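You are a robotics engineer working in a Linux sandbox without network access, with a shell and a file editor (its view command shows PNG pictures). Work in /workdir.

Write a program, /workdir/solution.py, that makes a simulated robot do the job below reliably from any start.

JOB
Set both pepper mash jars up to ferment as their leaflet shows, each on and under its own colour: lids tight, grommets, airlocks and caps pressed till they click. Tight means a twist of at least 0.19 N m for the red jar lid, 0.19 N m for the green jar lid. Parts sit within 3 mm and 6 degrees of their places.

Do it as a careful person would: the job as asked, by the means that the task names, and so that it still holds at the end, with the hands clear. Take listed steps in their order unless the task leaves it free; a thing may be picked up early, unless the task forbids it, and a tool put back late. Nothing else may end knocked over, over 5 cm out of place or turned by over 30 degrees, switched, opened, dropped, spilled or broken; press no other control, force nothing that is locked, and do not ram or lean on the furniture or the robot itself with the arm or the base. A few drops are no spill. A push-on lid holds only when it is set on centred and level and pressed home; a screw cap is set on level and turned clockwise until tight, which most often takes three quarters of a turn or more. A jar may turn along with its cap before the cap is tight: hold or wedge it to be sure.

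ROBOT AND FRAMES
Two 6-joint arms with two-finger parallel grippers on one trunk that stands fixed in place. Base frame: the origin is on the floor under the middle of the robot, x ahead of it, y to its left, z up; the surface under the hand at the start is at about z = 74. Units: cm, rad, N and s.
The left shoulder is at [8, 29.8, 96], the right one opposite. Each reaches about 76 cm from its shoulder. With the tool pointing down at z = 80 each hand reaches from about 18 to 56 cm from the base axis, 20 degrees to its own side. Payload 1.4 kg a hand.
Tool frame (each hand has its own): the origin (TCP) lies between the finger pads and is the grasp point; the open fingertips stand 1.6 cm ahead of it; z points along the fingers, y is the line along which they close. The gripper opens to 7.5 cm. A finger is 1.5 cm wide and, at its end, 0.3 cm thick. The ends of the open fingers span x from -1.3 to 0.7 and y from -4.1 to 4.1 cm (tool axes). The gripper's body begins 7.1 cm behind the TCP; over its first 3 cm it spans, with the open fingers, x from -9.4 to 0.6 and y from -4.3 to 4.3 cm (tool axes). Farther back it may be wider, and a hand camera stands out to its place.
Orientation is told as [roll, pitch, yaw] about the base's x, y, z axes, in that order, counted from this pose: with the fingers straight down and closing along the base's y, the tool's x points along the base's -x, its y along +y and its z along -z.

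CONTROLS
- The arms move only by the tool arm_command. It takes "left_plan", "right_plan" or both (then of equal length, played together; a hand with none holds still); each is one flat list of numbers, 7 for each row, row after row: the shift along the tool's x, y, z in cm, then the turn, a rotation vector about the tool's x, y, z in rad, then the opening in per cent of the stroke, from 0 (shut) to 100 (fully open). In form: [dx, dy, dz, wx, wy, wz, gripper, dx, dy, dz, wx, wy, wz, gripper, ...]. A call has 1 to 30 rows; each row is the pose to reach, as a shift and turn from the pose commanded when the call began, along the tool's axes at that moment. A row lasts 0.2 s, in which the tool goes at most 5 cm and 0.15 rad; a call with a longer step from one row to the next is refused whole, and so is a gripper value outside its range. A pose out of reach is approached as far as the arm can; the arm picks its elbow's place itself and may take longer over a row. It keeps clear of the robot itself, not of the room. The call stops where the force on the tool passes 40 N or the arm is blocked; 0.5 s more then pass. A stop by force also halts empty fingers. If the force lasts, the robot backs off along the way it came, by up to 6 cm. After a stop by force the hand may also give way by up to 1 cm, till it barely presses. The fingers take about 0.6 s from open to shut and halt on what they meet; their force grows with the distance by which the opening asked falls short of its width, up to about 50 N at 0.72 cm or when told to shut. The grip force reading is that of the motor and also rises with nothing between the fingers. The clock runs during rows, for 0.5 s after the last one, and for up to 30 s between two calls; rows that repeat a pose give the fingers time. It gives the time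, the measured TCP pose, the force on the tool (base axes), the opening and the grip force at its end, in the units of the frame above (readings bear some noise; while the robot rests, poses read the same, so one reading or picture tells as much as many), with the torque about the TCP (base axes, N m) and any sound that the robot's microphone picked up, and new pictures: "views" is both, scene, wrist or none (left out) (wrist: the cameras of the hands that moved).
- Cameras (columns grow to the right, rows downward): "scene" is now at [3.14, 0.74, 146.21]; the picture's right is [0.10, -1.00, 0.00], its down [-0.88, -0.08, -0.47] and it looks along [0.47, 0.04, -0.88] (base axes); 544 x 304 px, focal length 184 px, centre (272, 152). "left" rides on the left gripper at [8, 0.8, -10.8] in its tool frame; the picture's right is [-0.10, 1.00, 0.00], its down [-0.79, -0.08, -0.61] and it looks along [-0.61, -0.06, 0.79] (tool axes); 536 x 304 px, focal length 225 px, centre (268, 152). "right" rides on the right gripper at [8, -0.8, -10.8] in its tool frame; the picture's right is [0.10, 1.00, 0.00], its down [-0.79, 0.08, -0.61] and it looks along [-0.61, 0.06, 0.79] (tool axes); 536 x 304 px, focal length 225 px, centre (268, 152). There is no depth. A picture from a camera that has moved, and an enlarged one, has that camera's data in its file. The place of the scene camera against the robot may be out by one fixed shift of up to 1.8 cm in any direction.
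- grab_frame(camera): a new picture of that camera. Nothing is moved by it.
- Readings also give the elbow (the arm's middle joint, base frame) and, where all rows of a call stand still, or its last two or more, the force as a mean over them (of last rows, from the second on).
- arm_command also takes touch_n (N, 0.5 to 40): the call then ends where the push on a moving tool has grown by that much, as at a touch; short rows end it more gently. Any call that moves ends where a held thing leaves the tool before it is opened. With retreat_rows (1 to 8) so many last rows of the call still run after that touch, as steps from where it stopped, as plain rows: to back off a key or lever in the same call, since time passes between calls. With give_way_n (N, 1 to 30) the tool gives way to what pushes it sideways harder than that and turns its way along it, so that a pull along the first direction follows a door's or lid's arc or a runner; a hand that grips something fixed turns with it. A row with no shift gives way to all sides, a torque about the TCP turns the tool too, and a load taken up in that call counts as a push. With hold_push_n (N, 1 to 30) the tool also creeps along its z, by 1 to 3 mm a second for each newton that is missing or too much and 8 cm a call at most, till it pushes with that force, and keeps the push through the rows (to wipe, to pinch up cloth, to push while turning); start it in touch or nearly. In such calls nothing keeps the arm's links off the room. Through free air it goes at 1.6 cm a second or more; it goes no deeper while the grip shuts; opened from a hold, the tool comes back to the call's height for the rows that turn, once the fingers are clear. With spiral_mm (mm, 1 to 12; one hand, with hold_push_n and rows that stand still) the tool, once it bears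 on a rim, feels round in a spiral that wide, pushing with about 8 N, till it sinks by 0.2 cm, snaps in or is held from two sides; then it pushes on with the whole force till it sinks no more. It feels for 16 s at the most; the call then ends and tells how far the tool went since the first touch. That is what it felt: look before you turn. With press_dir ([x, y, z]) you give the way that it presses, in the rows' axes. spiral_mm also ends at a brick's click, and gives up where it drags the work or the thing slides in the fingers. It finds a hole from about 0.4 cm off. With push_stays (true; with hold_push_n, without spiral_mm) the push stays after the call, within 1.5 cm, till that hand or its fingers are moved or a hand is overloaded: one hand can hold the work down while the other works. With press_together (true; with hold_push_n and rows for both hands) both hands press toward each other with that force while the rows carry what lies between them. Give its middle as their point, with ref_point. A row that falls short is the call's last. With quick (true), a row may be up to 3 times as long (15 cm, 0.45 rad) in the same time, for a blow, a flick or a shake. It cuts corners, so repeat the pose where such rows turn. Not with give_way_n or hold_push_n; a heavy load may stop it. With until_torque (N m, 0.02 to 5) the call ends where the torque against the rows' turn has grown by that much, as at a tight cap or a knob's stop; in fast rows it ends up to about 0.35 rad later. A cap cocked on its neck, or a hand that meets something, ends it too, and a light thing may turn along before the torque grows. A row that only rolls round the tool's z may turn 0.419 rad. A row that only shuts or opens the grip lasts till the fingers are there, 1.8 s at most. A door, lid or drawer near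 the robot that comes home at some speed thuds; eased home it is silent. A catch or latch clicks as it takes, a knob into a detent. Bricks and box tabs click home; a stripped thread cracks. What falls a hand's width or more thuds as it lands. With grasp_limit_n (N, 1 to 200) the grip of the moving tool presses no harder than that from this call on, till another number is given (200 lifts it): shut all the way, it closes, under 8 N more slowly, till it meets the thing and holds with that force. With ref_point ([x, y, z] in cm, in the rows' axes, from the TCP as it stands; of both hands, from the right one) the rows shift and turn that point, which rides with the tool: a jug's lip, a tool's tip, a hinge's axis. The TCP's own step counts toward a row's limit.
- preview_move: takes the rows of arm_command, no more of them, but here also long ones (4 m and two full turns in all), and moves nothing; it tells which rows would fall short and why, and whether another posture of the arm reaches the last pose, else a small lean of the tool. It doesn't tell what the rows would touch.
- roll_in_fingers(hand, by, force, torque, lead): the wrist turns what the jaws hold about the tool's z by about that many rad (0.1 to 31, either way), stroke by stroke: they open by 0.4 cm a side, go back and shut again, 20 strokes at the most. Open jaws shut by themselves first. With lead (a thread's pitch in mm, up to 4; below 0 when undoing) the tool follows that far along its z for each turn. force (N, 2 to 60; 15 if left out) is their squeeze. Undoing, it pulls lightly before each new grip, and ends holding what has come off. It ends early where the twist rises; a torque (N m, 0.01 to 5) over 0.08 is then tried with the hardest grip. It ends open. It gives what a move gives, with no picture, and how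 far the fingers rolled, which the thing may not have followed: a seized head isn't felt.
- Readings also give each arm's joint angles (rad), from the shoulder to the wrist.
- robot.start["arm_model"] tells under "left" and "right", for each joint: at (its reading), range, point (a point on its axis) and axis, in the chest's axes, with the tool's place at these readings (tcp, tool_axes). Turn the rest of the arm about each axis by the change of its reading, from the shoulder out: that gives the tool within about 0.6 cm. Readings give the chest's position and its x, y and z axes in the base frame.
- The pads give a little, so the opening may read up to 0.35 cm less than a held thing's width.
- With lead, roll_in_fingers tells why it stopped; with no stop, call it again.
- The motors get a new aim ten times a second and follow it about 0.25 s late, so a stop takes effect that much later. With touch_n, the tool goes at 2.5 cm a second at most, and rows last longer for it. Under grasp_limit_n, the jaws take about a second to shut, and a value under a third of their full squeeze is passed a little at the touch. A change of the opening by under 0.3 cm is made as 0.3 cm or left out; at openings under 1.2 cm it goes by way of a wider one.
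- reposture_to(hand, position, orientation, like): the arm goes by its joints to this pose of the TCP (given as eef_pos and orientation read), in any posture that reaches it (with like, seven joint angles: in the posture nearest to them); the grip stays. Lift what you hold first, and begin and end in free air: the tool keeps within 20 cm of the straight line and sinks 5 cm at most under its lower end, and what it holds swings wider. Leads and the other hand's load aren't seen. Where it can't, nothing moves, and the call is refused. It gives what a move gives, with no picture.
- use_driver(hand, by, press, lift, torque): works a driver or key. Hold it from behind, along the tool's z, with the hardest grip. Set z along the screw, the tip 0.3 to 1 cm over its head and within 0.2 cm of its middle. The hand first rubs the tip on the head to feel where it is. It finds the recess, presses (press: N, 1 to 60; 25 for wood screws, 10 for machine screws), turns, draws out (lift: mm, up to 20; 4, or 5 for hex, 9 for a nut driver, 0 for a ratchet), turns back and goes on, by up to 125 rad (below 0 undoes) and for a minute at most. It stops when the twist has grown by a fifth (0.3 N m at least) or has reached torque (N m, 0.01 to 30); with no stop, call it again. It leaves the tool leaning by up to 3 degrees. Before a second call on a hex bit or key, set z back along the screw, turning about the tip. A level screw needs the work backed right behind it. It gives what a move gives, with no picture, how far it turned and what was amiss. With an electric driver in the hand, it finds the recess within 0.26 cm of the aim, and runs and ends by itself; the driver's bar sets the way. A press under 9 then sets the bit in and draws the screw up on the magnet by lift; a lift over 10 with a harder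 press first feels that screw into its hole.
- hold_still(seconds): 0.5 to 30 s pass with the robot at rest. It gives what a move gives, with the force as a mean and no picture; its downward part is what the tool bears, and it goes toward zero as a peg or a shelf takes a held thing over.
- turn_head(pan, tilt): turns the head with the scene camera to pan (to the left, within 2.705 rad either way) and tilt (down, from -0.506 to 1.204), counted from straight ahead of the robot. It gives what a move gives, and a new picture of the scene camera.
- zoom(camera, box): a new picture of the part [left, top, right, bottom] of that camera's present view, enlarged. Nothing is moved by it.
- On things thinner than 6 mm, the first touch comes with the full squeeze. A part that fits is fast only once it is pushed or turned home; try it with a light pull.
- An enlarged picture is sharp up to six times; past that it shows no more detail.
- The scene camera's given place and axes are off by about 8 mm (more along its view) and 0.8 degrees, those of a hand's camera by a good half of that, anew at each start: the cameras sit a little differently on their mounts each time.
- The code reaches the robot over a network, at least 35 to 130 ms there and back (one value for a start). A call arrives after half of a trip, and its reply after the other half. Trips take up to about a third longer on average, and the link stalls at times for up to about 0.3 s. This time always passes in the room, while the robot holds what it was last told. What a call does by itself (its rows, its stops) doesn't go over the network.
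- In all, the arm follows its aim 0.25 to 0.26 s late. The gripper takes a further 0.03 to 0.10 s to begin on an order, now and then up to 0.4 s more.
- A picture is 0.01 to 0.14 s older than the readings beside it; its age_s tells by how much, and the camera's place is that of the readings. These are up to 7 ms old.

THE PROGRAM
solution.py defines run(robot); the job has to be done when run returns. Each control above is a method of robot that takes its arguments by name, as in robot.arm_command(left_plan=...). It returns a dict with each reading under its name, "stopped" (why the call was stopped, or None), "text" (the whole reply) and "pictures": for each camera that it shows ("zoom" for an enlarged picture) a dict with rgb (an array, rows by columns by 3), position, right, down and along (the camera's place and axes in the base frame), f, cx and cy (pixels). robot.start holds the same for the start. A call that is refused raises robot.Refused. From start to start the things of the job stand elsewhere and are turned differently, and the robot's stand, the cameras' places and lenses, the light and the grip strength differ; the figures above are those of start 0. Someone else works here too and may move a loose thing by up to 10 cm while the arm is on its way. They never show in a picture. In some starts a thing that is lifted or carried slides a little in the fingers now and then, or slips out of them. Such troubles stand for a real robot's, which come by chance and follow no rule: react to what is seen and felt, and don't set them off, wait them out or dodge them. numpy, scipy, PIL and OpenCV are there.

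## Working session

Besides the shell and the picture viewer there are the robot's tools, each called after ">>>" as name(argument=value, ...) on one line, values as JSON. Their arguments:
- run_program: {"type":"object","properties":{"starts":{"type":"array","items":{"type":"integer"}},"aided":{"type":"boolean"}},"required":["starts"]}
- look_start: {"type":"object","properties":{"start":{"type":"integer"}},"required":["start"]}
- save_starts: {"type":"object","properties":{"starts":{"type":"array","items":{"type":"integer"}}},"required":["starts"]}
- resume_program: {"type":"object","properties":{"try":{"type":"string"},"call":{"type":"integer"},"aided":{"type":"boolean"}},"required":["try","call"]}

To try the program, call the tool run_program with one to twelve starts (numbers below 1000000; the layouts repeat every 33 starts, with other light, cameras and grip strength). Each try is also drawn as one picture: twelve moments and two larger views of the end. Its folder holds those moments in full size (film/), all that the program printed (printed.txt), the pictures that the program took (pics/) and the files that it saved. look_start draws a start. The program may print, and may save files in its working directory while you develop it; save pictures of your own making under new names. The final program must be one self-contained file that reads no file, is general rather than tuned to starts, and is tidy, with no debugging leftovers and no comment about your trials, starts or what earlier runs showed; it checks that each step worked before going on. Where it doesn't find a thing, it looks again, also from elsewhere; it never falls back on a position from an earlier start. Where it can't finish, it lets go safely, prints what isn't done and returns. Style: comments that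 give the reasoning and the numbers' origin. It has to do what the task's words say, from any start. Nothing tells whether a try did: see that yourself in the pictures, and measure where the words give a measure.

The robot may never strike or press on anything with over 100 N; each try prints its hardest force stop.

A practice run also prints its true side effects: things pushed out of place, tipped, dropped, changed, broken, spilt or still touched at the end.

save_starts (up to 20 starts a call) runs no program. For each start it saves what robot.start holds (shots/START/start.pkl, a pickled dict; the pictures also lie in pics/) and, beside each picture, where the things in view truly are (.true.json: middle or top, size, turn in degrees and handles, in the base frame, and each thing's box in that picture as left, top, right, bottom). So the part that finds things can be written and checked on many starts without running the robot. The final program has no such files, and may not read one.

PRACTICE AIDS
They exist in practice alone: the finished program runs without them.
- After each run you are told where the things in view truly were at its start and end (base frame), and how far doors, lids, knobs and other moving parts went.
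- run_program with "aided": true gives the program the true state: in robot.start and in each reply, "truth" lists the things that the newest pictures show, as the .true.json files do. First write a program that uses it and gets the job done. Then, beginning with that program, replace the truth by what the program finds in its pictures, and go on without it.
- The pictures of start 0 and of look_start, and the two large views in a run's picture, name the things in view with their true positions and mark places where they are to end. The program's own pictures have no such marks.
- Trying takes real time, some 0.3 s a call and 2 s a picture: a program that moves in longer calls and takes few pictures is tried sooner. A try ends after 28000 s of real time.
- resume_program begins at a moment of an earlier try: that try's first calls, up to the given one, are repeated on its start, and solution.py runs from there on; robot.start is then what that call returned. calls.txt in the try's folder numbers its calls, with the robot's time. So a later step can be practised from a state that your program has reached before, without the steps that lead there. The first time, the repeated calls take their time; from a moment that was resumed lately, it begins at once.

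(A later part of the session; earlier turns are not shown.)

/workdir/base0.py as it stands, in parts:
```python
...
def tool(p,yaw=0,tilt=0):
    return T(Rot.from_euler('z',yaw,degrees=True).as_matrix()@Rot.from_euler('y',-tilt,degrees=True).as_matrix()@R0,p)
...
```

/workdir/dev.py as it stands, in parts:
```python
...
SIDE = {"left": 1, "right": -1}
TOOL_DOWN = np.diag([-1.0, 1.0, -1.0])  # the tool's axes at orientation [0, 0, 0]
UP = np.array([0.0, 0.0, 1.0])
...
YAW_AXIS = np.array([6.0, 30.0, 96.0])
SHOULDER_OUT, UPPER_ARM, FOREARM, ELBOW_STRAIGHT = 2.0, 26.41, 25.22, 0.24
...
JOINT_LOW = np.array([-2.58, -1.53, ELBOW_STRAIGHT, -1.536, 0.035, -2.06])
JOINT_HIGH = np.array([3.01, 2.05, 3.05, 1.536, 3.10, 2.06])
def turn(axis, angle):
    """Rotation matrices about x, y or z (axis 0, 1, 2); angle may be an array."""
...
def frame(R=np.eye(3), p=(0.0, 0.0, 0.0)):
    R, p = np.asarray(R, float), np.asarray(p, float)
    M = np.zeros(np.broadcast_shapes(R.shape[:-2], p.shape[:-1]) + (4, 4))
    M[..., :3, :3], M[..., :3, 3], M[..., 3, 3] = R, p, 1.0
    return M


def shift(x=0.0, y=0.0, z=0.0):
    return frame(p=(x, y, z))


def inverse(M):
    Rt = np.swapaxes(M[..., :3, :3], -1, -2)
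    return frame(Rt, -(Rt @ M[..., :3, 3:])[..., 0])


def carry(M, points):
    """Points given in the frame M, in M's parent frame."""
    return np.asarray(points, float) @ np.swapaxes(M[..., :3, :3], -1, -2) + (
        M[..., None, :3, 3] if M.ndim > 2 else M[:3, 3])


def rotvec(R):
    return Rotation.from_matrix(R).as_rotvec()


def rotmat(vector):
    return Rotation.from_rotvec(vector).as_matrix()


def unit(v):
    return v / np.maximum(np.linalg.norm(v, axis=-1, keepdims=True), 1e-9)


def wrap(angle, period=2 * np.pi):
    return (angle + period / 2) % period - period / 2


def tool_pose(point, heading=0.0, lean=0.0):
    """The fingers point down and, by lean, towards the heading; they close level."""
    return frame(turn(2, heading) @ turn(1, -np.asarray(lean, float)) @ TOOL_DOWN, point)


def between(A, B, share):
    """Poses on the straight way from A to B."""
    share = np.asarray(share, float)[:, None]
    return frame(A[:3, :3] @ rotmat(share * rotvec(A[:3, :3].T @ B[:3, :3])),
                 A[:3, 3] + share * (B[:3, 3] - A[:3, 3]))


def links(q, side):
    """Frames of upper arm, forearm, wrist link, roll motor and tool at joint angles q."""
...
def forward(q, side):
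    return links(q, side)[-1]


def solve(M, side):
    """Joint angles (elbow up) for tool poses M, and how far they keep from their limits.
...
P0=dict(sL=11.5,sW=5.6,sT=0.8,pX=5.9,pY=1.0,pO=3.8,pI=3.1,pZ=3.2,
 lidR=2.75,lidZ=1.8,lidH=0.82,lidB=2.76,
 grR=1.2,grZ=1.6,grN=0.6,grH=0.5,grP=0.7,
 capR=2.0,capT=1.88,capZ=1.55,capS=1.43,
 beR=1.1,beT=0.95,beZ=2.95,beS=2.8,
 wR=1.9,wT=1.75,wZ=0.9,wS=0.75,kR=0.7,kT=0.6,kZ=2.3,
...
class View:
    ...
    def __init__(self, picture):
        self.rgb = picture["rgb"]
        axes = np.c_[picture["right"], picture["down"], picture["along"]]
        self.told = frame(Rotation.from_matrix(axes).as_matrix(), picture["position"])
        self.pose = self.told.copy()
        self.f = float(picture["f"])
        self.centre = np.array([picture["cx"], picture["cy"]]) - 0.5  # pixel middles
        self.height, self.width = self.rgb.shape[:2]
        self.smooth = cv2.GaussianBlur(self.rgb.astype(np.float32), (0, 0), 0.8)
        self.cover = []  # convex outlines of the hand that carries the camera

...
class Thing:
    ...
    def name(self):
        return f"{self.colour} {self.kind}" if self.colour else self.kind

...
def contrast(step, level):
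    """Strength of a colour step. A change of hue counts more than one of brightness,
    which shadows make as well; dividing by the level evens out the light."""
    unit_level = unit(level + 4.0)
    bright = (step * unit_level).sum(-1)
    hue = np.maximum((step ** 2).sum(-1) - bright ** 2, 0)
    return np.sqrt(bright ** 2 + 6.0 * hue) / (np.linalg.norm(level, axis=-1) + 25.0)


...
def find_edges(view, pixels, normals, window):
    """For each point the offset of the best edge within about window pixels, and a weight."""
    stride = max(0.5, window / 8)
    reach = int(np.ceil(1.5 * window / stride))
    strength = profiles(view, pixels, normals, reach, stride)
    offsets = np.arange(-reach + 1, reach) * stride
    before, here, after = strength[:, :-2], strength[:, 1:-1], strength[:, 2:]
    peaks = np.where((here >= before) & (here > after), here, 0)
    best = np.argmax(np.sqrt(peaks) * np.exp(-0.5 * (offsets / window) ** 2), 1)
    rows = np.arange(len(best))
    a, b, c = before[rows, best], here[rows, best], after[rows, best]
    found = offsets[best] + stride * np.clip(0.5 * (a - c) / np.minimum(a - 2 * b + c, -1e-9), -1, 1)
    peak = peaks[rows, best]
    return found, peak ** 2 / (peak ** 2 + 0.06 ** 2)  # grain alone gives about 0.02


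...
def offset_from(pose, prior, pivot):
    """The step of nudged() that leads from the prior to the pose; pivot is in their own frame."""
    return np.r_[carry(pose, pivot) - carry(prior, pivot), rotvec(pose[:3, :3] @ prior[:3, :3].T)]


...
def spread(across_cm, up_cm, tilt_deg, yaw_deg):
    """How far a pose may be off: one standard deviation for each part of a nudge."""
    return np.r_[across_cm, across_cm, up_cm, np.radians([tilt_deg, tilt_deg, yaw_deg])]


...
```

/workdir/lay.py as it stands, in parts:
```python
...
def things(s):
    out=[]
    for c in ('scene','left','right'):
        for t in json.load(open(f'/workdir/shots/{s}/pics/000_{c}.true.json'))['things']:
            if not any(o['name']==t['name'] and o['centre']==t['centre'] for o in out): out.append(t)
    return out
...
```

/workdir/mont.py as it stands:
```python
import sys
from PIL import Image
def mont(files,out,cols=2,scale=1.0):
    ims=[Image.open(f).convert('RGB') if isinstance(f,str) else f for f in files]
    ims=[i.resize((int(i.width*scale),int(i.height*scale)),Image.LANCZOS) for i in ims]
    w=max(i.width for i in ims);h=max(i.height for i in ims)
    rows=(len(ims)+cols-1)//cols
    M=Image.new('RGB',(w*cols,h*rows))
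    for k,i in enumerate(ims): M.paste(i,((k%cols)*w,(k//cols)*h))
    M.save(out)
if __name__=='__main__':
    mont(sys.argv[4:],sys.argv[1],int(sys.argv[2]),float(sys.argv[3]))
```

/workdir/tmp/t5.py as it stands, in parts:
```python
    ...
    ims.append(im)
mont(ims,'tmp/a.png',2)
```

```bash
cd /workdir && mkdir -p old && cp dev.py old/dev1.py && cp src/d_vision.py old/d_vision1.py && cp src/c_shapes.py old/ && rm src/d_vision.py
cat > src/a_head.py <<'E'
"""Sets both pepper mash jars up to ferment, in the order of their leaflet.

The scene camera finds the parts. From then on one Kalman filter keeps the poses of all
parts, the cameras' mounts and the errors of the arms' joints, and every picture of a hand
camera corrects it by the edges of the parts' known shapes. Each part is picked up with a
lean of the hand that also reaches its place, or else is first put down nearer.
"""
import cv2
import numpy as np
from scipy.spatial.transform import Rotation
E
cat > src/c_shapes.py <<'E'


# ---------------------------------------------------------------------------
# The shapes of the things. Sizes are in cm, measured in close-up pictures.
# A thing's own frame has its origin under its middle, and z points up as it is fitted.
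# ---------------------------------------------------------------------------

TABLE_Z = 74.0


class Shape:
    """Edges that show in a picture, and the solids behind them.

    Edges are rings (radius, height), the outlines of barrels (radius, from, to), and lines
    (point, point). Solids are drums (radius, from, to) and boxes (low corner, high corner).
    Where a thing is of glass, only the boxes of its filling hide edges.
    """

    def __init__(self, rings=(), barrels=(), lines=(), drums=(), boxes=(), filling=None):
        self.rings, self.barrels, self.drums, self.boxes = rings, barrels, drums, boxes
        self.opaque = (drums, boxes) if filling is None else ((), filling)
        self.lines = np.array(lines, float).reshape(-1, 2, 3)
        corners = [(s * r, s * r, z) for r, z0, z1 in drums for s, z in ((-1, z0), (1, z1))]
        corners += [corner for box in boxes for corner in box]
        self.low, self.high = np.min(corners, 0), np.max(corners, 0)
        self.middle = (self.low + self.high) / 2
        self.size = np.linalg.norm(self.high - self.low) / 2

    def distance(self, points):
        """How far points in the shape's frame lie outside it."""
        out, height = np.hypot(points[..., 0], points[..., 1]), points[..., 2]
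        beyond = [np.stack([out - r, np.maximum(z0 - height, height - z1)], -1) for r, z0, z1 in self.drums]
        beyond += [np.maximum(low - points, points - high) for low, high in self.boxes]
        return np.min([np.linalg.norm(np.maximum(b, 0), axis=-1) + np.minimum(b.max(-1), 0) for b in beyond], 0)

    def skin(self):
        """Points round the ends of the solids, which stand for a carried thing."""
        around = np.arange(12) * np.pi / 6
        points = [(r * np.cos(a), r * np.sin(a), z) for r, z0, z1 in self.drums for z in (z0, z1) for a in around]
        for low, high in self.boxes:
            points += list(np.stack(np.meshgrid(*np.linspace(low, high, 3).T), -1).reshape(-1, 3))
        return np.array(points)


def oblong(x, y, half_x, half_y, z, trim):
    """The four edges of a level rectangle, each shortened by trim at both ends."""
    a, b = half_x - trim, half_y - trim
    return ([((x - a, y + s * half_y, z), (x + a, y + s * half_y, z)) for s in (-1, 1)]
            + [((x + s * half_x, y - b, z), (x + s * half_x, y + b, z)) for s in (-1, 1)])


def block(x, y, half_x, half_y, z0, z1):
    return np.array([(x - half_x, y - half_y, z0), (x + half_x, y + half_y, z1)])


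def finger_shape(side):
    """The outline of one finger as its hand's camera sees it; the pad lies in y = 0."""
    lines = np.array(FINGER_LINES) * [1, side, 1]
    return Shape(lines=lines, boxes=[block(0, side * 0.5, 2.0, 0.5, -3.5, 1.5)], filling=[])


FINGER_LINES = [((-0.7, 0, 1.2), (-2.0, 0, -0.1)), ((-2.4, 0, -0.7), (-4.1, 0, -3.4)),
                ((0.7, 0.33, 1.3), (0.9, 0.6, -0.9)), ((1.0, 0.85, -1.5), (1.25, 1.9, -4.4))]
POCKET_X, POCKET_Y, POCKET_FLOOR = 5.79, 0.57, 1.0
LABEL_Y = -4.26

SHAPES = {
    "stand": Shape(
        lines=oblong(0, 0, 11.5, 5.56, POCKET_FLOOR, 0.3) + oblong(0, 0, 11.42, 5.48, 0, 0.3)
        + [edge for x in (-POCKET_X, POCKET_X) for edge in oblong(x, POCKET_Y, 3.68, 3.68, 3.13, 0.2)
           + oblong(x, POCKET_Y, 2.88, 2.88, 3.13, 0.2) + oblong(x, LABEL_Y, 3.45, 0.87, POCKET_FLOOR, 0.1)],
        boxes=[block(0, 0, 11.43, 5.49, 0, POCKET_FLOOR)]
        + [block(x, POCKET_Y, 3.68, 3.68, 0, 3.13) for x in (-POCKET_X, POCKET_X)]),
    "rack": Shape(
        lines=oblong(0, 0, 2.8, 2.8, 0.44, 0.2) + oblong(0, 0, 1.36, 1.36, 2.32, 0.1)
        + oblong(0, 0, 0.54, 0.54, 2.32, 0.05),
        boxes=[block(0, 0, 2.8, 2.8, 0, 0.44), block(0, 0, 1.36, 1.36, 0, 2.32)]),
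    "jar": Shape(
        rings=[(2.42, 9.12), (2.1, 9.12)], barrels=[(2.42, 7.6, 9.1)],
        lines=oblong(0, 0, 2.55, 2.55, 5.7, 0.4) + oblong(0, 0, 2.55, 2.55, 0.43, 0.4)
        + [((x, y, 1.0), (x, y, 5.5)) for x in (-2.53, 2.53) for y in (-2.53, 2.53)],
        drums=[(2.42, 7.0, 9.15)], boxes=[block(0, 0, 2.8, 2.8, 0, 7.2)],
        filling=[block(0, 0, 2.53, 2.53, 0.43, 5.7)]),
    "weight": Shape(
        rings=[(1.91, 0), (1.91, 0.75), (0.72, 2.12)], barrels=[(1.91, 0, 0.75), (0.72, 0.9, 2.1)],
        drums=[(1.91, 0, 0.77), (0.72, 0, 2.14)]),
    "lid": Shape(
        rings=[(2.8, 1.73), (0.72, 1.73), (2.78, 0)], barrels=[(2.78, 0, 1.73)], drums=[(2.78, 0, 1.73)]),
    "grommet": Shape(
        rings=[(1.19, 1.5), (0.45, 1.5), (1.19, 0.52), (0.71, 0)], barrels=[(1.19, 0.52, 1.5), (0.71, 0, 0.5)],
        drums=[(1.19, 0.52, 1.5), (0.71, 0, 0.6)]),
    "airlock": Shape(
        rings=[(1.69, 2.45), (1.63, 6.7), (0.45, 0.05), (0.83, 1.67)], barrels=[(1.61, 2.5, 6.6), (0.46, 0.1, 1.6)],
        drums=[(1.62, 2.45, 6.7), (0.45, 0, 2.0), (0.83, 1.67, 2.5), (1.3, 2.05, 2.5)]),
    "bell": Shape(
        rings=[(0.96, 2.94), (1.11, 2.78), (1.11, 0)], barrels=[(1.11, 0, 2.78)],
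        drums=[(1.11, 0, 2.78), (0.96, 0, 2.94)]),
    "cap": Shape(
        rings=[(1.85, 1.54), (1.97, 0)], barrels=[(1.97, 0, 1.43)], drums=[(1.97, 0, 1.43), (1.85, 0, 1.54)]),
    "leaflet": Shape(
        lines=[((0, y, 0.5), (0, y, 30.0)) for y in (-21.0, 21.0)] + [((0, -20.5, 0), (0, 20.5, 0))],
        boxes=[block(0.3, 0, 0.3, 21.0, 0, 30.6)]),
    "left finger": finger_shape(1),
    "right finger": finger_shape(-1),
}
E
cat > src/d_belief.py <<'E'


# ---------------------------------------------------------------------------
# What is known of the poses, and how well
# ---------------------------------------------------------------------------

def spread(across_cm, up_cm, tilt_deg, yaw_deg):
    """How far a pose may be off: one standard deviation for each part of a nudge."""
    return np.r_[across_cm, across_cm, up_cm, np.radians([tilt_deg, tilt_deg, yaw_deg])]


def nudged(pose, step, pivot):
    """The pose shifted by step[:3] and turned by step[3:] about the pivot."""
    R = rotmat(step[3:])
    return frame(R, pivot + step[:3] - R @ pivot) @ pose


def offset_from(pose, prior, pivot):
    """The step of nudged() that leads from the prior to the pose; pivot is in their own frame."""
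    return np.r_[carry(pose, pivot) - carry(prior, pivot), rotvec(pose[:3, :3] @ prior[:3, :3].T)]


def about(point):
    """Turns a nudge about the base's origin into the same nudge about the point."""
    matrix = np.eye(6)
    matrix[:3, 3:] = np.cross(point, np.eye(3))
    return matrix


class Belief:
    """An iterated Kalman filter. Its members hold their own values; it holds their covariance."""

    def __init__(self):
        self.covariance = np.zeros((0, 0))
        self.members = []

    def enrol(self, member, sigma):
        size = len(self.covariance)
        member.block = slice(size, size + len(sigma))
        self.covariance = np.pad(self.covariance, (0, len(sigma)))
        self.members.append(member)
        self.loosen(member, sigma)

    def loosen(self, member, sigma, keep=1.0):
        """Adds doubt; keep is the share of the old error that lasts."""
        keep = np.broadcast_to(keep, len(sigma))
        self.covariance[member.block] *= keep[:, None]
        self.covariance[:, member.block] *= keep
        self.covariance[member.block, member.block] += np.diag(np.square(sigma))

    def absorb(self, rounds):
        """Takes in one measurement, which a generator makes anew after each step.

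        A round gives the slopes of its residuals by the state, the residuals, their weights,
        and the size from which a residual is taken for a mistake.
        """
        size = len(self.covariance)
        moved, gain = np.zeros(size), np.eye(size)
        for slopes, found, weight, tolerance in rounds:
            step = np.zeros(size)
            for ease in (3.0, 1.5, 1.0, 1.0):
                miss = (found - slopes @ step) / (ease * tolerance)
                weighted = slopes * (weight / (1 + miss ** 2) ** 2)[:, None]
                gain = np.eye(size) + self.covariance @ (weighted.T @ slopes)
                step = np.linalg.solve(gain, self.covariance @ (weighted.T @ found) - moved)
            moved += step
            for member in self.members:
                member.nudge(step[member.block])
        narrowed = np.linalg.solve(gain, self.covariance)
        self.covariance = (narrowed + narrowed.T) / 2


class Node:
    """A pose that rides on a parent: the table, another thing or a hand."""

    def __init__(self, belief, parent, pose, sigma, pivot=(0.0, 0.0, 0.0)):
        self.belief, self.parent, self.pivot = belief, parent, np.asarray(pivot, float)
        self.pose = pose
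        belief.enrol(self, sigma)

    @property
    def pose(self):
        return self.parent.pose @ self.local if self.parent else self.local

    @pose.setter
    def pose(self, pose):
        self.local = inverse(self.parent.pose) @ pose if self.parent else pose

    def put(self, parent, pose, sigma):
        """Starts afresh on another parent; sigma is along the parent's axes."""
        self.parent = parent
        self.pose = pose
        self.belief.loosen(self, sigma, keep=0.0)

    def nudge(self, step):
        if step.any():
            self.local = nudged(self.local, step, carry(self.local, self.pivot))

    def slopes(self):
        """The nudge about the base's origin that a step of the filter's state gives it."""
        slopes = self.parent.slopes() if self.parent else np.zeros((6, len(self.belief.covariance)))
        axes = self.parent.pose[:3, :3] if self.parent else np.eye(3)
        slopes[:, self.block] = about(-carry(self.pose, self.pivot)) @ np.kron(np.eye(2), axes)
        return slopes

    def doubt(self, other):
        """The standard deviation of its place against the other's, at its worst, in cm."""
        slopes = (about(carry(self.pose, self.pivot)) @ (self.slopes() - other.slopes()))[:3]
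        return np.sqrt(max(np.linalg.eigvalsh(slopes @ self.belief.covariance @ slopes.T)[-1], 0.0))


class Thing(Node):
    def __init__(self, parent, kind, colour, pose, sigma):
        self.kind, self.colour, self.shape = kind, colour, SHAPES[kind]
        super().__init__(parent.belief, parent, pose, sigma, self.shape.middle)

    @property
    def name(self):
        return f"{self.colour} {self.kind}" if self.colour else self.kind

    @property
    def middle(self):
        return carry(self.pose, self.pivot)
E
cat > src/e_vision.py <<'E'


# ---------------------------------------------------------------------------
# Fitting known shapes to pictures by their edges
# ---------------------------------------------------------------------------

def camera_pose(picture):
    axes = np.c_[picture["right"], picture["down"], picture["along"]]
    return frame(Rotation.from_matrix(axes).as_matrix(), picture["position"])


class View:
    """A picture and its camera, whose pose is the filter's and not the one that is told."""

    def __init__(self, picture, camera, covers=()):
        self.rgb, self.camera, self.f = picture["rgb"], camera, float(picture["f"])
        self.centre = np.array([picture["cx"], picture["cy"]]) - 0.5  # of pixel middles
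        self.height, self.width = self.rgb.shape[:2]
        self.smooth = cv2.GaussianBlur(self.rgb.astype(np.float32), (0, 0), 0.8)
        self.covered = np.zeros((self.height, self.width), np.uint8)  # by the robot itself
        for corners in covers:
            pixels = np.clip(self.project(corners), -20000, 20000).astype(np.int32)
            cv2.fillConvexPoly(self.covered, cv2.convexHull(pixels), 1)

    @property
    def eye(self):
        return self.camera.pose[:3, 3]

    def project(self, points):
        local = carry(inverse(self.camera.pose), points)
        return self.centre + self.f * local[..., :2] / np.maximum(local[..., 2:], 0.5)

    def depth(self, points):
        pose = self.camera.pose
        return (np.asarray(points) - pose[:3, 3]) @ pose[:3, 2]

    def scale(self, thing):
        """Pixels to a cm at the thing."""
        return self.f / max(self.depth(thing.middle), 3.0)

    def inside(self, pixels, border=2):
        return ((pixels > border) & (pixels < (self.width - 1 - border, self.height - 1 - border))).all(-1)

    def sample(self, pixels, image=None):
        pixels = np.asarray(pixels, np.float32)
        return cv2.remap(self.smooth if image is None else image, pixels[..., 0], pixels[..., 1],
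                         cv2.INTER_LINEAR, borderMode=cv2.BORDER_REPLICATE)

    def on_plane(self, pixels, height):
        """Where the rays of the pixels meet a level plane."""
        pixels = np.asarray(pixels, float)
        rays = np.concatenate([(pixels - self.centre) / self.f, np.ones(pixels.shape[:-1] + (1,))], -1)
        rays = rays @ self.camera.pose[:3, :3].T
        return self.eye + rays * (height - self.eye[2]) / np.minimum(rays[..., 2:], -1e-3)


def outline(shape, eye, step):
    """Points on the shape's edges about step apart, and their tangents; all in its own frame."""
    points, tangents = [], []
    lines = list(shape.lines)
    for radius, z in shape.rings:
        count = int(np.clip(2 * np.pi * radius / step, 10, 90))
        a = np.arange(count) * 2 * np.pi / count
        points.append(np.c_[radius * np.cos(a), radius * np.sin(a), np.full(count, z)])
        tangents.append(np.c_[-np.sin(a), np.cos(a), np.zeros(count)])
    away = np.hypot(eye[0], eye[1])
    for radius, z0, z1 in shape.barrels:
        if away > 1.2 * radius:
            for a in np.arctan2(eye[1], eye[0]) + np.array([-1, 1]) * np.arccos(radius / away):
                lines.append(np.array([(radius * np.cos(a), radius * np.sin(a), z) for z in (z0, z1)]))
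    for a, b in lines:
        count = int(np.clip(np.linalg.norm(b - a) / step, 1, 40))
        points.append(a + (b - a) * ((np.arange(count) + 0.5) / count)[:, None])
        tangents.append(np.tile(unit(b - a), (count, 1)))
    return np.concatenate(points), np.concatenate(tangents)


def hidden(points, eye, thing):
    """Which of the points the thing hides from the eye."""
    skin = 0.03  # solids are shrunk by this, so that they don't hide their own edges
    back = inverse(thing.pose)
    p = carry(back, points)
    d = carry(back, eye) - p
    d = np.where(np.abs(d) < 1e-9, 1e-9, d)
    result = np.zeros(len(p), bool)
    drums, boxes = thing.shape.opaque
    for low, high in boxes:
        a, b = (low + skin - p) / d, (high - skin - p) / d
        result |= np.maximum(np.minimum(a, b).max(1), 0) < np.minimum(np.maximum(a, b).min(1), 1)
    flat = d[:, 0] ** 2 + d[:, 1] ** 2
    nearest = -(p[:, 0] * d[:, 0] + p[:, 1] * d[:, 1]) / flat
    miss = p[:, 0] ** 2 + p[:, 1] ** 2 - nearest ** 2 * flat
    for radius, z0, z1 in drums:
        half = np.sqrt(np.maximum((radius - skin) ** 2 - miss, 0) / flat)
        a, b = (z0 + skin - p[:, 2]) / d[:, 2], (z1 - skin - p[:, 2]) / d[:, 2]
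        result |= (np.maximum(np.maximum(np.minimum(a, b), nearest - half), 0)
                   < np.minimum(np.minimum(np.maximum(a, b), nearest + half), 1))
    return result


def visible_edges(view, thing, others, step, border=2):
    """Points on the edges of the thing that the view shows (own frame), and their tangents."""
    eye, pose, middle = view.eye, thing.pose, thing.middle
    depth = view.depth(middle)
    reach = view.f * thing.shape.size / max(depth - thing.shape.size, 1.0)
    if depth < 3 or not view.inside(view.project(middle), border - reach):
        return np.zeros((0, 3)), np.zeros((0, 3))
    local, tangents = outline(thing.shape, carry(inverse(pose), eye), step)
    points = carry(pose, local)
    pixels = view.project(points)
    keep = view.inside(pixels, border) & (view.depth(points) > 2) & ~hidden(points, eye, thing)
    if "finger" not in thing.kind:
        keep &= view.sample(pixels[None], view.covered)[0] == 0
    sight = unit(middle - eye)
    for other in others:
        offset = other.middle - eye
        near = np.linalg.norm(offset - (offset @ sight) * sight) < other.shape.size + thing.shape.size
        if other is not thing and near:
            keep &= ~hidden(points, eye, other)
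    return local[keep], tangents[keep]


def across(view, pose, local, tangents):
    """Edge points in the base frame, their pixels, and the edges' unit normals in the picture."""
    points = carry(pose, local)
    pixels = view.project(points)
    along = unit(view.project(carry(pose, local + 0.01 * tangents)) - pixels)
    return points, pixels, np.c_[-along[:, 1], along[:, 0]]


def contrast(step, level):
    """Strength of a colour step. A change of hue counts more than one of brightness,
    which shadows make as well; dividing by the level evens out the light."""
    bright = (step * unit(level + 4.0)).sum(-1)
    hue = np.maximum((step ** 2).sum(-1) - bright ** 2, 0)
    return np.sqrt(bright ** 2 + 6.0 * hue) / (np.linalg.norm(level, axis=-1) + 25.0)


def find_edges(view, pixels, normals, window):
    """For each point the offset of the best edge within about window pixels, and a weight."""
    stride = max(0.5, window / 8)
    reach = int(np.ceil(1.5 * window / stride))
    offsets = np.arange(-reach - 1, reach + 2) * stride
    line = pixels[:, None] + offsets[:, None] * normals[:, None]
    sideways = 1.5 * max(stride, 1.0) * np.c_[normals[:, 1], -normals[:, 0]][:, None]
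    colours = sum(view.sample(line + s * sideways) for s in (-1, 0, 1)) / 3
    strength = contrast((colours[:, 2:] - colours[:, :-2]) / min(stride, 1.0),
                        (colours[:, 2:] + colours[:, :-2]) / 2)
    offsets, before, here, after = offsets[2:-2], strength[:, :-2], strength[:, 1:-1], strength[:, 2:]
    peaks = np.where((here >= before) & (here > after), here, 0)
    best = np.argmax(np.sqrt(peaks) * np.exp(-0.5 * (offsets / window) ** 2), 1)
    rows = np.arange(len(best))
    a, b, c, peak = before[rows, best], here[rows, best], after[rows, best], peaks[rows, best]
    found = offsets[best] + stride * np.clip(0.5 * (a - c) / np.minimum(a - 2 * b + c, -1e-9), -1, 1)
    return found, peak ** 2 / (peak ** 2 + 0.06 ** 2)  # grain alone gives about 0.02


def edge_field(view, middle, half, shrink):
    """For a shrunk square round a pixel: (cos 2a, sin 2a) of each edge normal a, 0 off edges."""
    grid = middle + shrink * np.stack(np.meshgrid(*[np.arange(-half, half + 1)] * 2), -1)
    taps = [(0, 0)] if shrink < 1.3 else 0.4 * shrink * np.array([(-1, -1), (-1, 1), (1, -1), (1, 1)])
    image = sum(view.sample(grid + tap) for tap in taps) / len(taps)
    dx, dy = (cv2.Sobel(image, cv2.CV_32F, *order, scale=0.25) for order in ((1, 0), (0, 1)))
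    xx, yy, diagonal = (contrast(step, image) ** 2 for step in (dx, dy, dx + dy))
    field = np.dstack([xx - yy, diagonal - xx - yy]) / (xx + yy + 0.06 ** 2)[..., None]
    return cv2.GaussianBlur((field * view.inside(grid, 0)[..., None]).astype(np.float32), (0, 0), 0.8)


def search(view, thing, others, reach, poses=None):
    """Slides the thing's outline over the picture, by up to reach cm, for each of the poses.

    Gives the best share of matching edges, its pose and its shift in pixels.
    """
    start, per_cm = thing.local, view.scale(thing)
    best = (0.0, thing.pose, np.zeros(2))
    shrink = max(1.0, per_cm * thing.shape.size / 70, per_cm / 11)
    slide = int(np.ceil(reach * per_cm / shrink))
    templates = []
    for pose in [thing.pose] if poses is None else poses:
        thing.pose = pose
        local, tangents = visible_edges(view, thing, others, 2.5 * shrink / per_cm)
        if len(local) >= 10:
            templates.append((pose,) + across(view, pose, local, tangents)[1:])
    thing.local = start
    if not templates:
        return best
    everywhere = np.concatenate([pixels for _, pixels, _ in templates])
    middle = (everywhere.min(0) + everywhere.max(0)) / 2
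    half = int(np.abs(everywhere - middle).max() / shrink) + 1
    field = edge_field(view, middle, half + slide, shrink)
    far = np.hypot(*np.meshgrid(*[np.arange(-slide, slide + 1)] * 2)) / slide
    for pose, pixels, normals in templates:
        columns, rows = np.rint((pixels - middle) / shrink).astype(int).T + half
        stamp = np.zeros((2 * half + 1, 2 * half + 1, 2), np.float32)
        doubled = np.c_[normals[:, 0] ** 2 - normals[:, 1] ** 2, 2 * normals[:, 0] * normals[:, 1]]
        np.add.at(stamp, (rows, columns), doubled / len(pixels))
        score = cv2.matchTemplate(field, stamp, cv2.TM_CCORR) - 0.05 * far ** 2
        row, column = np.unravel_index(np.argmax(score), score.shape)
        if score[row, column] > best[0]:
            best = (float(score[row, column]), pose, shrink * (np.array([column, row]) - slide))
    return best


def edge_slopes(view, thing, points, normals):
    """How many pixels edge points move along their normals for a step of the filter's state."""
    pose = view.camera.pose
    local = carry(inverse(pose), points)
    depth = local[:, 2:]
    pull = view.f / depth * np.c_[normals, -(normals * local[:, :2]).sum(1, keepdims=True) / depth] @ pose[:3, :3].T
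    return np.c_[pull, np.cross(points, pull)] @ (thing.slopes() - view.camera.slopes())


MATCH = 0.25  # share of matching edges from which a search counts as a find; bare table gives 0.1


def fit(views, things, scenery):
    """Corrects the belief by pictures that were taken from one place.

    Gives for each thing in view the share of its edges that were met, 0 if it isn't there.
    """
    met, sights = {}, {}
    for thing in things:
        counts = [len(visible_edges(view, thing, scenery, 0.3)[0]) for view in views]
        view = views[np.argmax([count * view.f ** 0.4 for count, view in zip(counts, views)])]
        local, tangents = visible_edges(view, thing, scenery, max(0.12, 4.0 / view.scale(thing)))
        if len(local) >= 10 and view.scale(thing) * thing.shape.size > 6:
            met[thing] = 0.0
            reach = np.clip(0.3 + 3.5 * thing.doubt(view.camera), 0.5, 4.0)
            score, _, slide = search(view, thing, scenery, reach)
            if score > MATCH:
                sights[thing] = (view, local, tangents, across(view, thing.pose, local, tangents)[1] + slide, reach)

    def rounds():
        # First the finds of the search are brought to agree, then each edge is looked for,
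        # ever more narrowly. Neighbouring points err alike, so a thing counts as 20 at most.
        for rough, width in [(True, 1.0), (True, 0.4), (True, 0.15)] + [(False, w) for w in (0.25, 0.15, 0.1, 0.06, 0.05)]:
            parts = []
            for thing, (view, local, tangents, searched, reach) in sights.items():
                per_cm = view.scale(thing)
                points, pixels, normals = across(view, thing.pose, local, tangents)
                if rough:
                    window = 2 * max(width * reach, 0.3) * per_cm
                    found, weight, noise = ((searched - pixels) * normals).sum(1), np.ones(len(local)), 0.3 * per_cm
                else:
                    window = max(width * per_cm, 1.2)
                    found, weight = find_edges(view, pixels, normals, window)
                    noise = max(0.45, 0.35 * window)
                    met[thing] = float(np.mean(weight * (np.abs(found) < max(1.0, 0.05 * per_cm))))
                parts.append((edge_slopes(view, thing, points, normals), found,
                              weight / noise ** 2 / max(1.0, len(local) / 20), np.full(len(local), 0.6 * window)))
            yield [np.concatenate(column) for column in zip(*parts)]

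    if sights:
        views[0].camera.belief.absorb(rounds())
    return met
E
```

```text
(no output)
```

```bash
cd /workdir && cat >> src/b_kin.py <<'E'


def jacobian(q, side):
    """Columns: the shift at the base's origin and the turn that each joint gives the tool."""
    upper, fore, wrist, motor, _ = links(q, side)
    axes = np.stack([np.broadcast_to(-side * UP, upper[..., :3, 1].shape), upper[..., :3, 1], fore[..., :3, 1],
                     wrist[..., :3, 1], -side * wrist[..., :3, 0], -side * motor[..., :3, 2]], -2)
    points = np.stack([np.broadcast_to(YAW_AXIS * [1, side, 1], upper[..., :3, 3].shape)]
                      + [link[..., :3, 3] for link in (upper, fore, wrist, motor, motor)], -2)
    return np.swapaxes(np.concatenate([np.cross(points, axes), axes], -1), -1, -2)


def torques(q, side, point, force, moment=(0.0, 0.0, 0.0)):
    """Joint torques (N m) with which the tool exerts a force at one of its points, and a moment."""
    place = (forward(q, side) @ np.r_[point, 1.0])[..., :3]
    wrench = np.concatenate([np.broadcast_to(force, place.shape), np.cross(place, force) + 100 * np.asarray(moment)], -1)
    return (wrench[..., None, :] @ jacobian(q, side))[..., 0, :] / 100
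E
cat > src/g_hand.py <<'E'


# ---------------------------------------------------------------------------
# A hand: where it truly is, and how to move it in spite of its soft joints
# ---------------------------------------------------------------------------

# From the readings while stepping in free air and while pressing on the table: a joint
# trails its aim by the dead band, and beyond that acts as a spring (N m/rad).
DEAD_BAND = np.array([3.6, 15.0, 11.0, 8.0, 6.8, 6.0]) / 1000
STIFFNESS = np.array([80.0, 80.0, 80.0, 10.0, 10.0, 10.0])
# From pictures of known things: the true angles differ from the read ones by fixed offsets,
# by a slack that changes with the posture, by backlash at the base and by give at the wrist.
OFFSET, SLACK = np.radians([1.0, 1.7, 1.7, 1.7, 1.7, 2.0]), np.radians([0.1, 0.08, 0.1, 0.14, 0.14, 0.14])
BACKLASH, WRIST_GIVE = 0.003, 0.005
HAND_WEIGHT, HAND_MIDDLE = 11.0, (-4.4, 0.0, -10.5)
FULL_GAP = 7.5

# Slices through a finger: height along the tool, its two edges, and its thickness.
FINGER = np.array([(1.55, -0.3, 0.65, 0.3), (0.8, -1.1, 0.72, 0.42), (0.0, -1.9, 0.8, 0.5), (-1.0, -2.6, 0.9, 0.65),
                   (-2.0, -3.3, 1.0, 1.05), (-3.2, -4.1, 1.15, 1.5), (-4.6, -5.3, 1.3, 2.05), (-6.0, -7.0, 1.4, 2.5)])


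def finger_points(gap, grow=0.0):
    """Points on both fingers in the tool's frame: finger, slice, point, coordinate."""
    return np.array([[[(x, s * (gap / 2 + y), z + grow) for x in (far - grow, (far + near) / 2, near + grow)
                       for y in (-grow, thick + grow)] for z, far, near, thick in FINGER] for s in (-1, 1)])


class Overload(Exception):
    """The hand met something that it should not have met."""


class Hand:
    def __init__(self, robot, belief, name):
        self.robot, self.belief, self.name, self.side = robot, belief, name, SIDE[name]
        self.error = np.zeros(12)  # offsets, then slack
        self.flank = 0.0  # the way the base joint last turned, -1 to 1
        self.held, self.load, self.opening = None, 0.0, FULL_GAP
        self.sounds = []
        self.take(robot.start)
        self.aim = self.read
        belief.enrol(self, np.r_[OFFSET, SLACK])
        self.told_mount = inverse(self.read) @ camera_pose(robot.start["pictures"][name])
        self.camera = Node(belief, self, self.pose @ self.told_mount, spread(0.45, 0.45, 0.4, 0.4))
        self.fingers = [Thing(self, kind, None, self.pose @ shift(y=side * FULL_GAP / 2), np.zeros(6))
                        for kind, side in (("left finger", 1), ("right finger", -1))]

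    def take(self, reply):
        axes = Rotation.from_euler("xyz", reply[self.name + "_orientation"]).as_matrix() @ TOOL_DOWN
        self.gap = reply[self.name + "_finger_gap"]
        self.take_pose(frame(axes, reply[self.name + "_eef_pos"]))

    def take_pose(self, read):
        self.read, self.read_angles = read, solve(read, self.side)[0]
        self.nudge(np.zeros(12))

    def misreading(self, q, flank):
        """True less read joint angles."""
        sag = torques(q, self.side, HAND_MIDDLE, -HAND_WEIGHT * UP) * [0, 0, 0, WRIST_GIVE, 0, 0]
        return self.error[:6] + self.error[6:] + sag - np.multiply.outer(flank, [BACKLASH, 0, 0, 0, 0, 0])

    def nudge(self, step):
        self.error += step
        self.angles = self.read_angles + self.misreading(self.read_angles, self.flank)
        self.pose = forward(self.angles, self.side)
        self.screws = jacobian(self.angles, self.side)

    def slopes(self):
        slopes = np.zeros((6, len(self.belief.covariance)))
        slopes[:, self.block] = np.c_[self.screws, self.screws]
        return slopes

    def reach(self, poses):
        """True joint angles for true poses, and how far the joints keep from their limits (rad)."""
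        q, margin = solve(poses, self.side)
        read = q - self.error[:6]
        room = np.minimum(read - JOINT_LOW - [0, 0, 0.15, 0, 0, 0], JOINT_HIGH - read).min(-1)
        return q, np.where(q[..., 2] > ELBOW_STRAIGHT, room, margin - 0.2)

    def send(self, aims, **options):
        """Plays aims for the read joint angles, in as many rows as their steps need."""
        aims = np.clip(np.r_[[solve(self.aim, self.side)[0]], aims], JOINT_LOW + [0.01, 0.01, 0.08, 0.01, 0.01, 0.01], JOINT_HIGH - 0.01)
        poses = forward(aims, self.side)
        steps = inverse(poses[:-1]) @ poses[1:]
        counts = np.maximum(np.linalg.norm(steps[:, :3, 3], axis=1) / 4.6, np.linalg.norm(rotvec(steps[:, :3, :3]), axis=1) / 0.135)
        poses = forward(np.concatenate([np.linspace(a, b, int(count) + 2)[1:]
                                        for a, b, count in zip(aims, aims[1:], counts)]), self.side)
        for part in np.array_split(poses, -(-len(poses) // 30)):
            rows = inverse(self.aim) @ part
            rows = np.c_[rows[:, :3, 3], rotvec(rows[:, :3, :3]), np.full(len(part), 100 * self.opening / FULL_GAP)]
            reply = self.robot.arm_command(**{self.name + "_plan": rows.ravel().tolist()}, **options)
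            self.take(reply)
            self.sounds += [line for line in reply["text"].splitlines() if "sound" in line or "heard" in line]
            self.aim = self.read if reply["stopped"] else part[-1]
            if reply["stopped"]:
                raise Overload(reply["stopped"])
        return reply

    def follow(self, path, push=0.0, twist=0.0, at=(0.0, 0.0, 0.0), lead=None):
        """Goes through true joint angles, one set a row, leading each joint by its dead band.

        push (N, downwards, at a point of the tool) and twist (N m, clockwise) are what the hand
        is to exert meanwhile. Just aiming lower would also push sideways, by half as much.
        """
        before = self.angles
        steps = np.diff(np.r_[[before], path], axis=0)
        ways, flanks = [np.zeros(6) if lead is None else lead], [self.flank]
        for step in steps:
            ways.append(np.clip(ways[-1] + step / 0.002, -1, 1))
            flanks.append(np.clip(flanks[-1] + step[0] / 0.001, -1, 1))
        effort = torques(path, self.side, at, -np.multiply.outer(push, UP), -np.multiply.outer(twist, UP))
        if self.load:
            effort += torques(path, self.side, carry(self.held.local, self.held.pivot), self.load * UP)
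        wanted = path - self.misreading(path, np.array(flanks[1:]))
        start = self.read_angles[0]
        try:
            return self.send(wanted + DEAD_BAND * ways[1:] + effort / STIFFNESS)
        finally:
            self.trail = self.read_angles - wanted[-1]
            turned = np.r_[start, wanted[:, 0] + self.trail[0] * np.arange(1, len(path) + 1) / len(path)]
            for step in np.diff(turned):
                self.flank = np.clip(self.flank + step / BACKLASH, -1, 1)
            keep = 0.9 * np.exp(-np.abs(steps).sum(0).max() / 0.3)
            self.error[6:] *= keep
            self.belief.loosen(self, np.r_[np.full(6, 1e-4), SLACK * np.sqrt(1 - keep ** 2)], np.repeat([1.0, keep], 6))
            self.nudge(np.zeros(12))

    def glide(self, *poses, speed=8.0):
        """Goes straight through the poses at so many cm/s, easing off at the end."""
        path, start = [], self.pose
        for pose in poses:
            step = offset_from(pose, start, np.zeros(3))
            rows = int(np.ceil(max(np.linalg.norm(step[:3]), 15 * np.linalg.norm(step[3:])) / (0.2 * speed) + 0.01))
            share = np.arange(1, rows + 1) / rows
            if pose is poses[-1]:
                share = np.sin(np.arange(1, rows + 2) / (rows + 1) * np.pi / 2)
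            path.append(between(start, pose, share))
            start = pose
        self.follow(solve(np.concatenate(path), self.side)[0])

    def settle(self, goal, point, level=0.06, upright=0.15, tries=5):
        """Brings a point of the tool to within so many cm of where the goal has it.

        Each move of the big joints scatters by a millimetre, so the wrist does what it can.
        """
        scale = np.r_[level, level, upright, np.full(3, 0.015)]
        for _ in range(tries):
            miss = offset_from(goal, self.pose, point)
            if max(np.hypot(*miss[:2]) / level, *np.abs(miss / scale)[2:]) < 1:
                return True
            slopes = about(carry(self.pose, point)) @ self.screws / scale[:, None]
            step = np.linalg.solve(slopes.T @ slopes + np.diag([0.02, 0.015, 0.015, 0.05, 0.05, 0.05]) ** 2 * 0
                                   + np.diag(np.array([0.02, 0.015, 0.015, 0.05, 0.05, 0.05]) ** -2.0), slopes.T @ (miss / scale))
            self.follow(self.angles + np.outer([0.6, 1.0], step))
        return False

    def grip(self, opening, force=None):
        self.opening = float(np.clip(opening, 0, FULL_GAP))
        self.send(solve(self.aim, self.side)[0][None], **({"grasp_limit_n": force} if force else {}))

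    def view(self, picture):
        """A view through this hand's camera, with the fingers and the gripper's body masked."""
        self.take_pose(camera_pose(picture) @ inverse(self.told_mount))
        fingers = finger_points(self.gap, 0.08 + 2 * self.camera.doubt(self))
        covers = [finger[part].reshape(-1, 3) for finger in fingers for part in (slice(0, 4), slice(3, 8))]
        covers.append(np.stack(np.meshgrid((-10, 1.6), (-6.5, 6.5), (-5.2, -7.5)), -1).reshape(-1, 3))
        return View(picture, self.camera, [carry(self.pose, corners) for corners in covers])
E
sed -i 's/ + np.diag(\[0.02, 0.015, 0.015, 0.05, 0.05, 0.05\]) \*\* 2 \* 0$//' src/g_hand.py
cat > tmp/devtools.py <<'E'
import pickle,time,os
from PIL import Image,ImageDraw
np.set_printoptions(precision=2,suppress=True,linewidth=200)
KIND={'jar stand':'stand','airlock rack':'rack','jar lid':'lid','grommet':'grommet','airlock cap':'cap','airlock bell':'bell','glass weight':'weight','mash jar':'jar','airlock':'airlock','airlock leaflet':'leaflet'}
def true_list(ts):
    out=[]
    for t in ts:
        n=t['name'];col=None
        for c in ('red','green','white'):
            if n.startswith(c+' '): n=n[len(c)+1:];col=c if c!='white' else None
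        k=KIND[n];R=turn(2,np.radians(t['yaw']))
        if k=='leaflet':
            R=turn(2,np.radians(wrap(t['yaw']+90,180)));P=frame(R@turn(1,np.radians(30)),np.r_[t['centre'][:2],74]-R[:,0]*9.65)
        elif t['tilt']>45:
            R=R@turn(1,-np.pi/2);P=frame(R,np.array(t['centre'])-R@SHAPES[k].middle)
        else: P=frame(R,[t['centre'][0],t['centre'][1],t['foot_top_z'][0]])
        out.append((k,col,P))
    return out
def draw(view,things,scale=2,gam=0.6,others=None):
    im=Image.fromarray((255*(view.rgb/255.)**gam).astype(np.uint8)).resize((int(view.width*scale),int(view.height*scale)),Image.BICUBIC);d=ImageDraw.Draw(im)
    for t in things:
        l,_=visible_edges(view,t,things if others is None else others,6/view.scale(t))
        for u in (view.project(carry(t.pose,l))+0.5)*scale: d.ellipse([u[0]-1,u[1]-1,u[0]+.5,u[1]+.5],fill='yellow')
    for c in cv2.findContours(view.covered,cv2.RETR_LIST,cv2.CHAIN_APPROX_SIMPLE)[0]:
        if len(c)>2: d.polygon([tuple(u) for u in (c[:,0]+.5)*scale],outline='cyan')
    return im
def TP(p,yaw=0,tilt=0): return tool_pose(p,np.radians(yaw),np.radians(tilt))
class Fake:
    def __init__(s,start): s.start=start
E
cat > mk.sh <<'E'
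cat src/*.py tmp/devtools.py > dev.py
E
sh mk.sh
cat > tmp/fcal.py <<'E'
from dev import *
import dev
from mont import mont
from scipy.optimize import least_squares
# finger edges: joint fit of the finger lines and each start's mount, mounts held to the told ones
S=[pickle.load(open(f'shots/{s}/start.pkl','rb')) for s in range(20)]
F0=np.array(dev.FINGER_LINES,float)
idx=[(0,0,0),(0,1,0),(1,0,0),(1,1,0),(2,0,1),(2,1,1),(3,0,1),(3,1,1)]
for it in range(5):
    dev.FINGER_LINES=F0;SHAPES['left finger']=finger_shape(1);SHAPES['right finger']=finger_shape(-1)
    ims=[];D=[];sc=[];A=np.zeros((8,8));b=np.zeros(8)
    for st in S:
        for h in ('left','right'):
            B=Belief();H=Hand(Fake(st),B,h);v=H.view(st['pictures'][h]);P0=B.covariance[H.camera.block,H.camera.block].copy()
            m=fit([v],H.fingers,[]);d=offset_from(H.camera.local,H.told_mount,np.zeros(3));sc.append(min(m.values()))
            if len(ims)<6: ims.append(draw(v,H.fingers,2).crop((200,200,872,500)))
            if sc[-1]<.4: continue
            D.append(d*([1,1,1,1,1,1] if h=='left' else [1,-1,1,-1,1,-1]))
            JJ=[];ff=[];ww=[]
            for t,sg in zip(H.fingers,(1,-1)):
                for li in range(4):
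                    a=np.linspace(.05,.95,10)[:,None];l=(F0[li,0]*(1-a)+F0[li,1]*a)*[1,sg,1];tg=np.tile(unit(l[1]-l[0]),(10,1))
                    p,px,n=across(v,t.pose,l,tg);f,w=find_edges(v,px,n,2.);J=np.zeros((10,14))
                    J[:,:6]=edge_slopes(v,t,p,n)[:,H.camera.block]
                    for k,(i,e,c) in enumerate(idx):
                        if i==li: dl=np.zeros((10,3));dl[:,c]=(a if e else 1-a)[:,0]*(sg if c==1 else 1);J[:,6+k]=((v.project(carry(t.pose,l+1e-4*dl))-px)*n).sum(1)/1e-4
                    JJ.append(J);ff.append(f);ww.append(w/(1+(f/1.)**2)**2/.7**2)
            J,f,w=map(np.concatenate,(JJ,ff,ww));Hm=(J.T*w)@J;g=(J.T*w)@f;Pi=np.linalg.inv(P0);Hm[:6,:6]+=Pi;g[:6]-=Pi@d
            X=np.linalg.solve(Hm[:6,:6],np.c_[Hm[:6,6:],g[:6]]);A+=Hm[6:,6:]-Hm[6:,:6]@X[:,:-1];b+=g[6:]-Hm[6:,:6]@X[:,-1]
    x=np.linalg.solve(A+np.eye(8),b)
    for k,i in enumerate(idx): F0[i]+=x[k]
    D=np.array(D);print(len(D),np.percentile(sc,[5,25,50]),D.mean(0)*[1,1,1,57,57,57],D.std(0)*[1,1,1,57,57,57],x)
print(F0.round(2).tolist());mont(ims,'tmp/a.png',2)
E
export OMP_NUM_THREADS=1; sed -i 's/exec python3/OMP_NUM_THREADS=1 OPENBLAS_NUM_THREADS=1 exec python3/' py; time ./py tmp/fcal.py
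```

```text
40 [0.58 0.65 0.69] [ 0.21 -0.03  0.69  0.15 -0.52 -0.08] [0.38 0.25 0.45 0.28 0.25 0.11] [ 0.19  0.46  0.31  0.29 -0.08 -0.09 -0.33 -0.43]
40 [0.77 0.9  0.93] [ 0.08 -0.03  0.   -0.23 -0.21  0.15] [0.35 0.24 0.46 0.28 0.26 0.12] [-0.13 -0.23 -0.05 -0.04 -0.01 -0.04 -0.05 -0.07]
40 [0.81 0.91 0.94] [ 0.01 -0.05 -0.   -0.32 -0.05  0.14] [0.35 0.24 0.46 0.29 0.26 0.15] [-0.03 -0.04 -0.01 -0.   -0.01 -0.01 -0.01 -0.01]
40 [0.84 0.91 0.94] [-0.01 -0.05  0.   -0.33 -0.03  0.14] [0.35 0.24 0.46 0.29 0.26 0.16] [ 0.   -0.01 -0.    0.   -0.   -0.    0.   -0.  ]
40 [0.83 0.92 0.94] [-0.01 -0.05 -0.   -0.34 -0.03  0.13] [0.35 0.24 0.46 0.29 0.26 0.16] [-0. -0. -0.  0. -0.  0. -0. -0.]
[[[-0.67, 0.0, 1.2], [-1.82, 0.0, -0.1]], [[-2.15, 0.0, -0.7], [-3.85, 0.0, -3.4]], [[0.7, 0.23, 1.3], [0.9, 0.46, -0.9]], [[1.0, 0.47, -1.5], [1.25, 1.39, -4.4]]]
real	0m8.278s
user	0m7.995s
sys	0m0.170s
```

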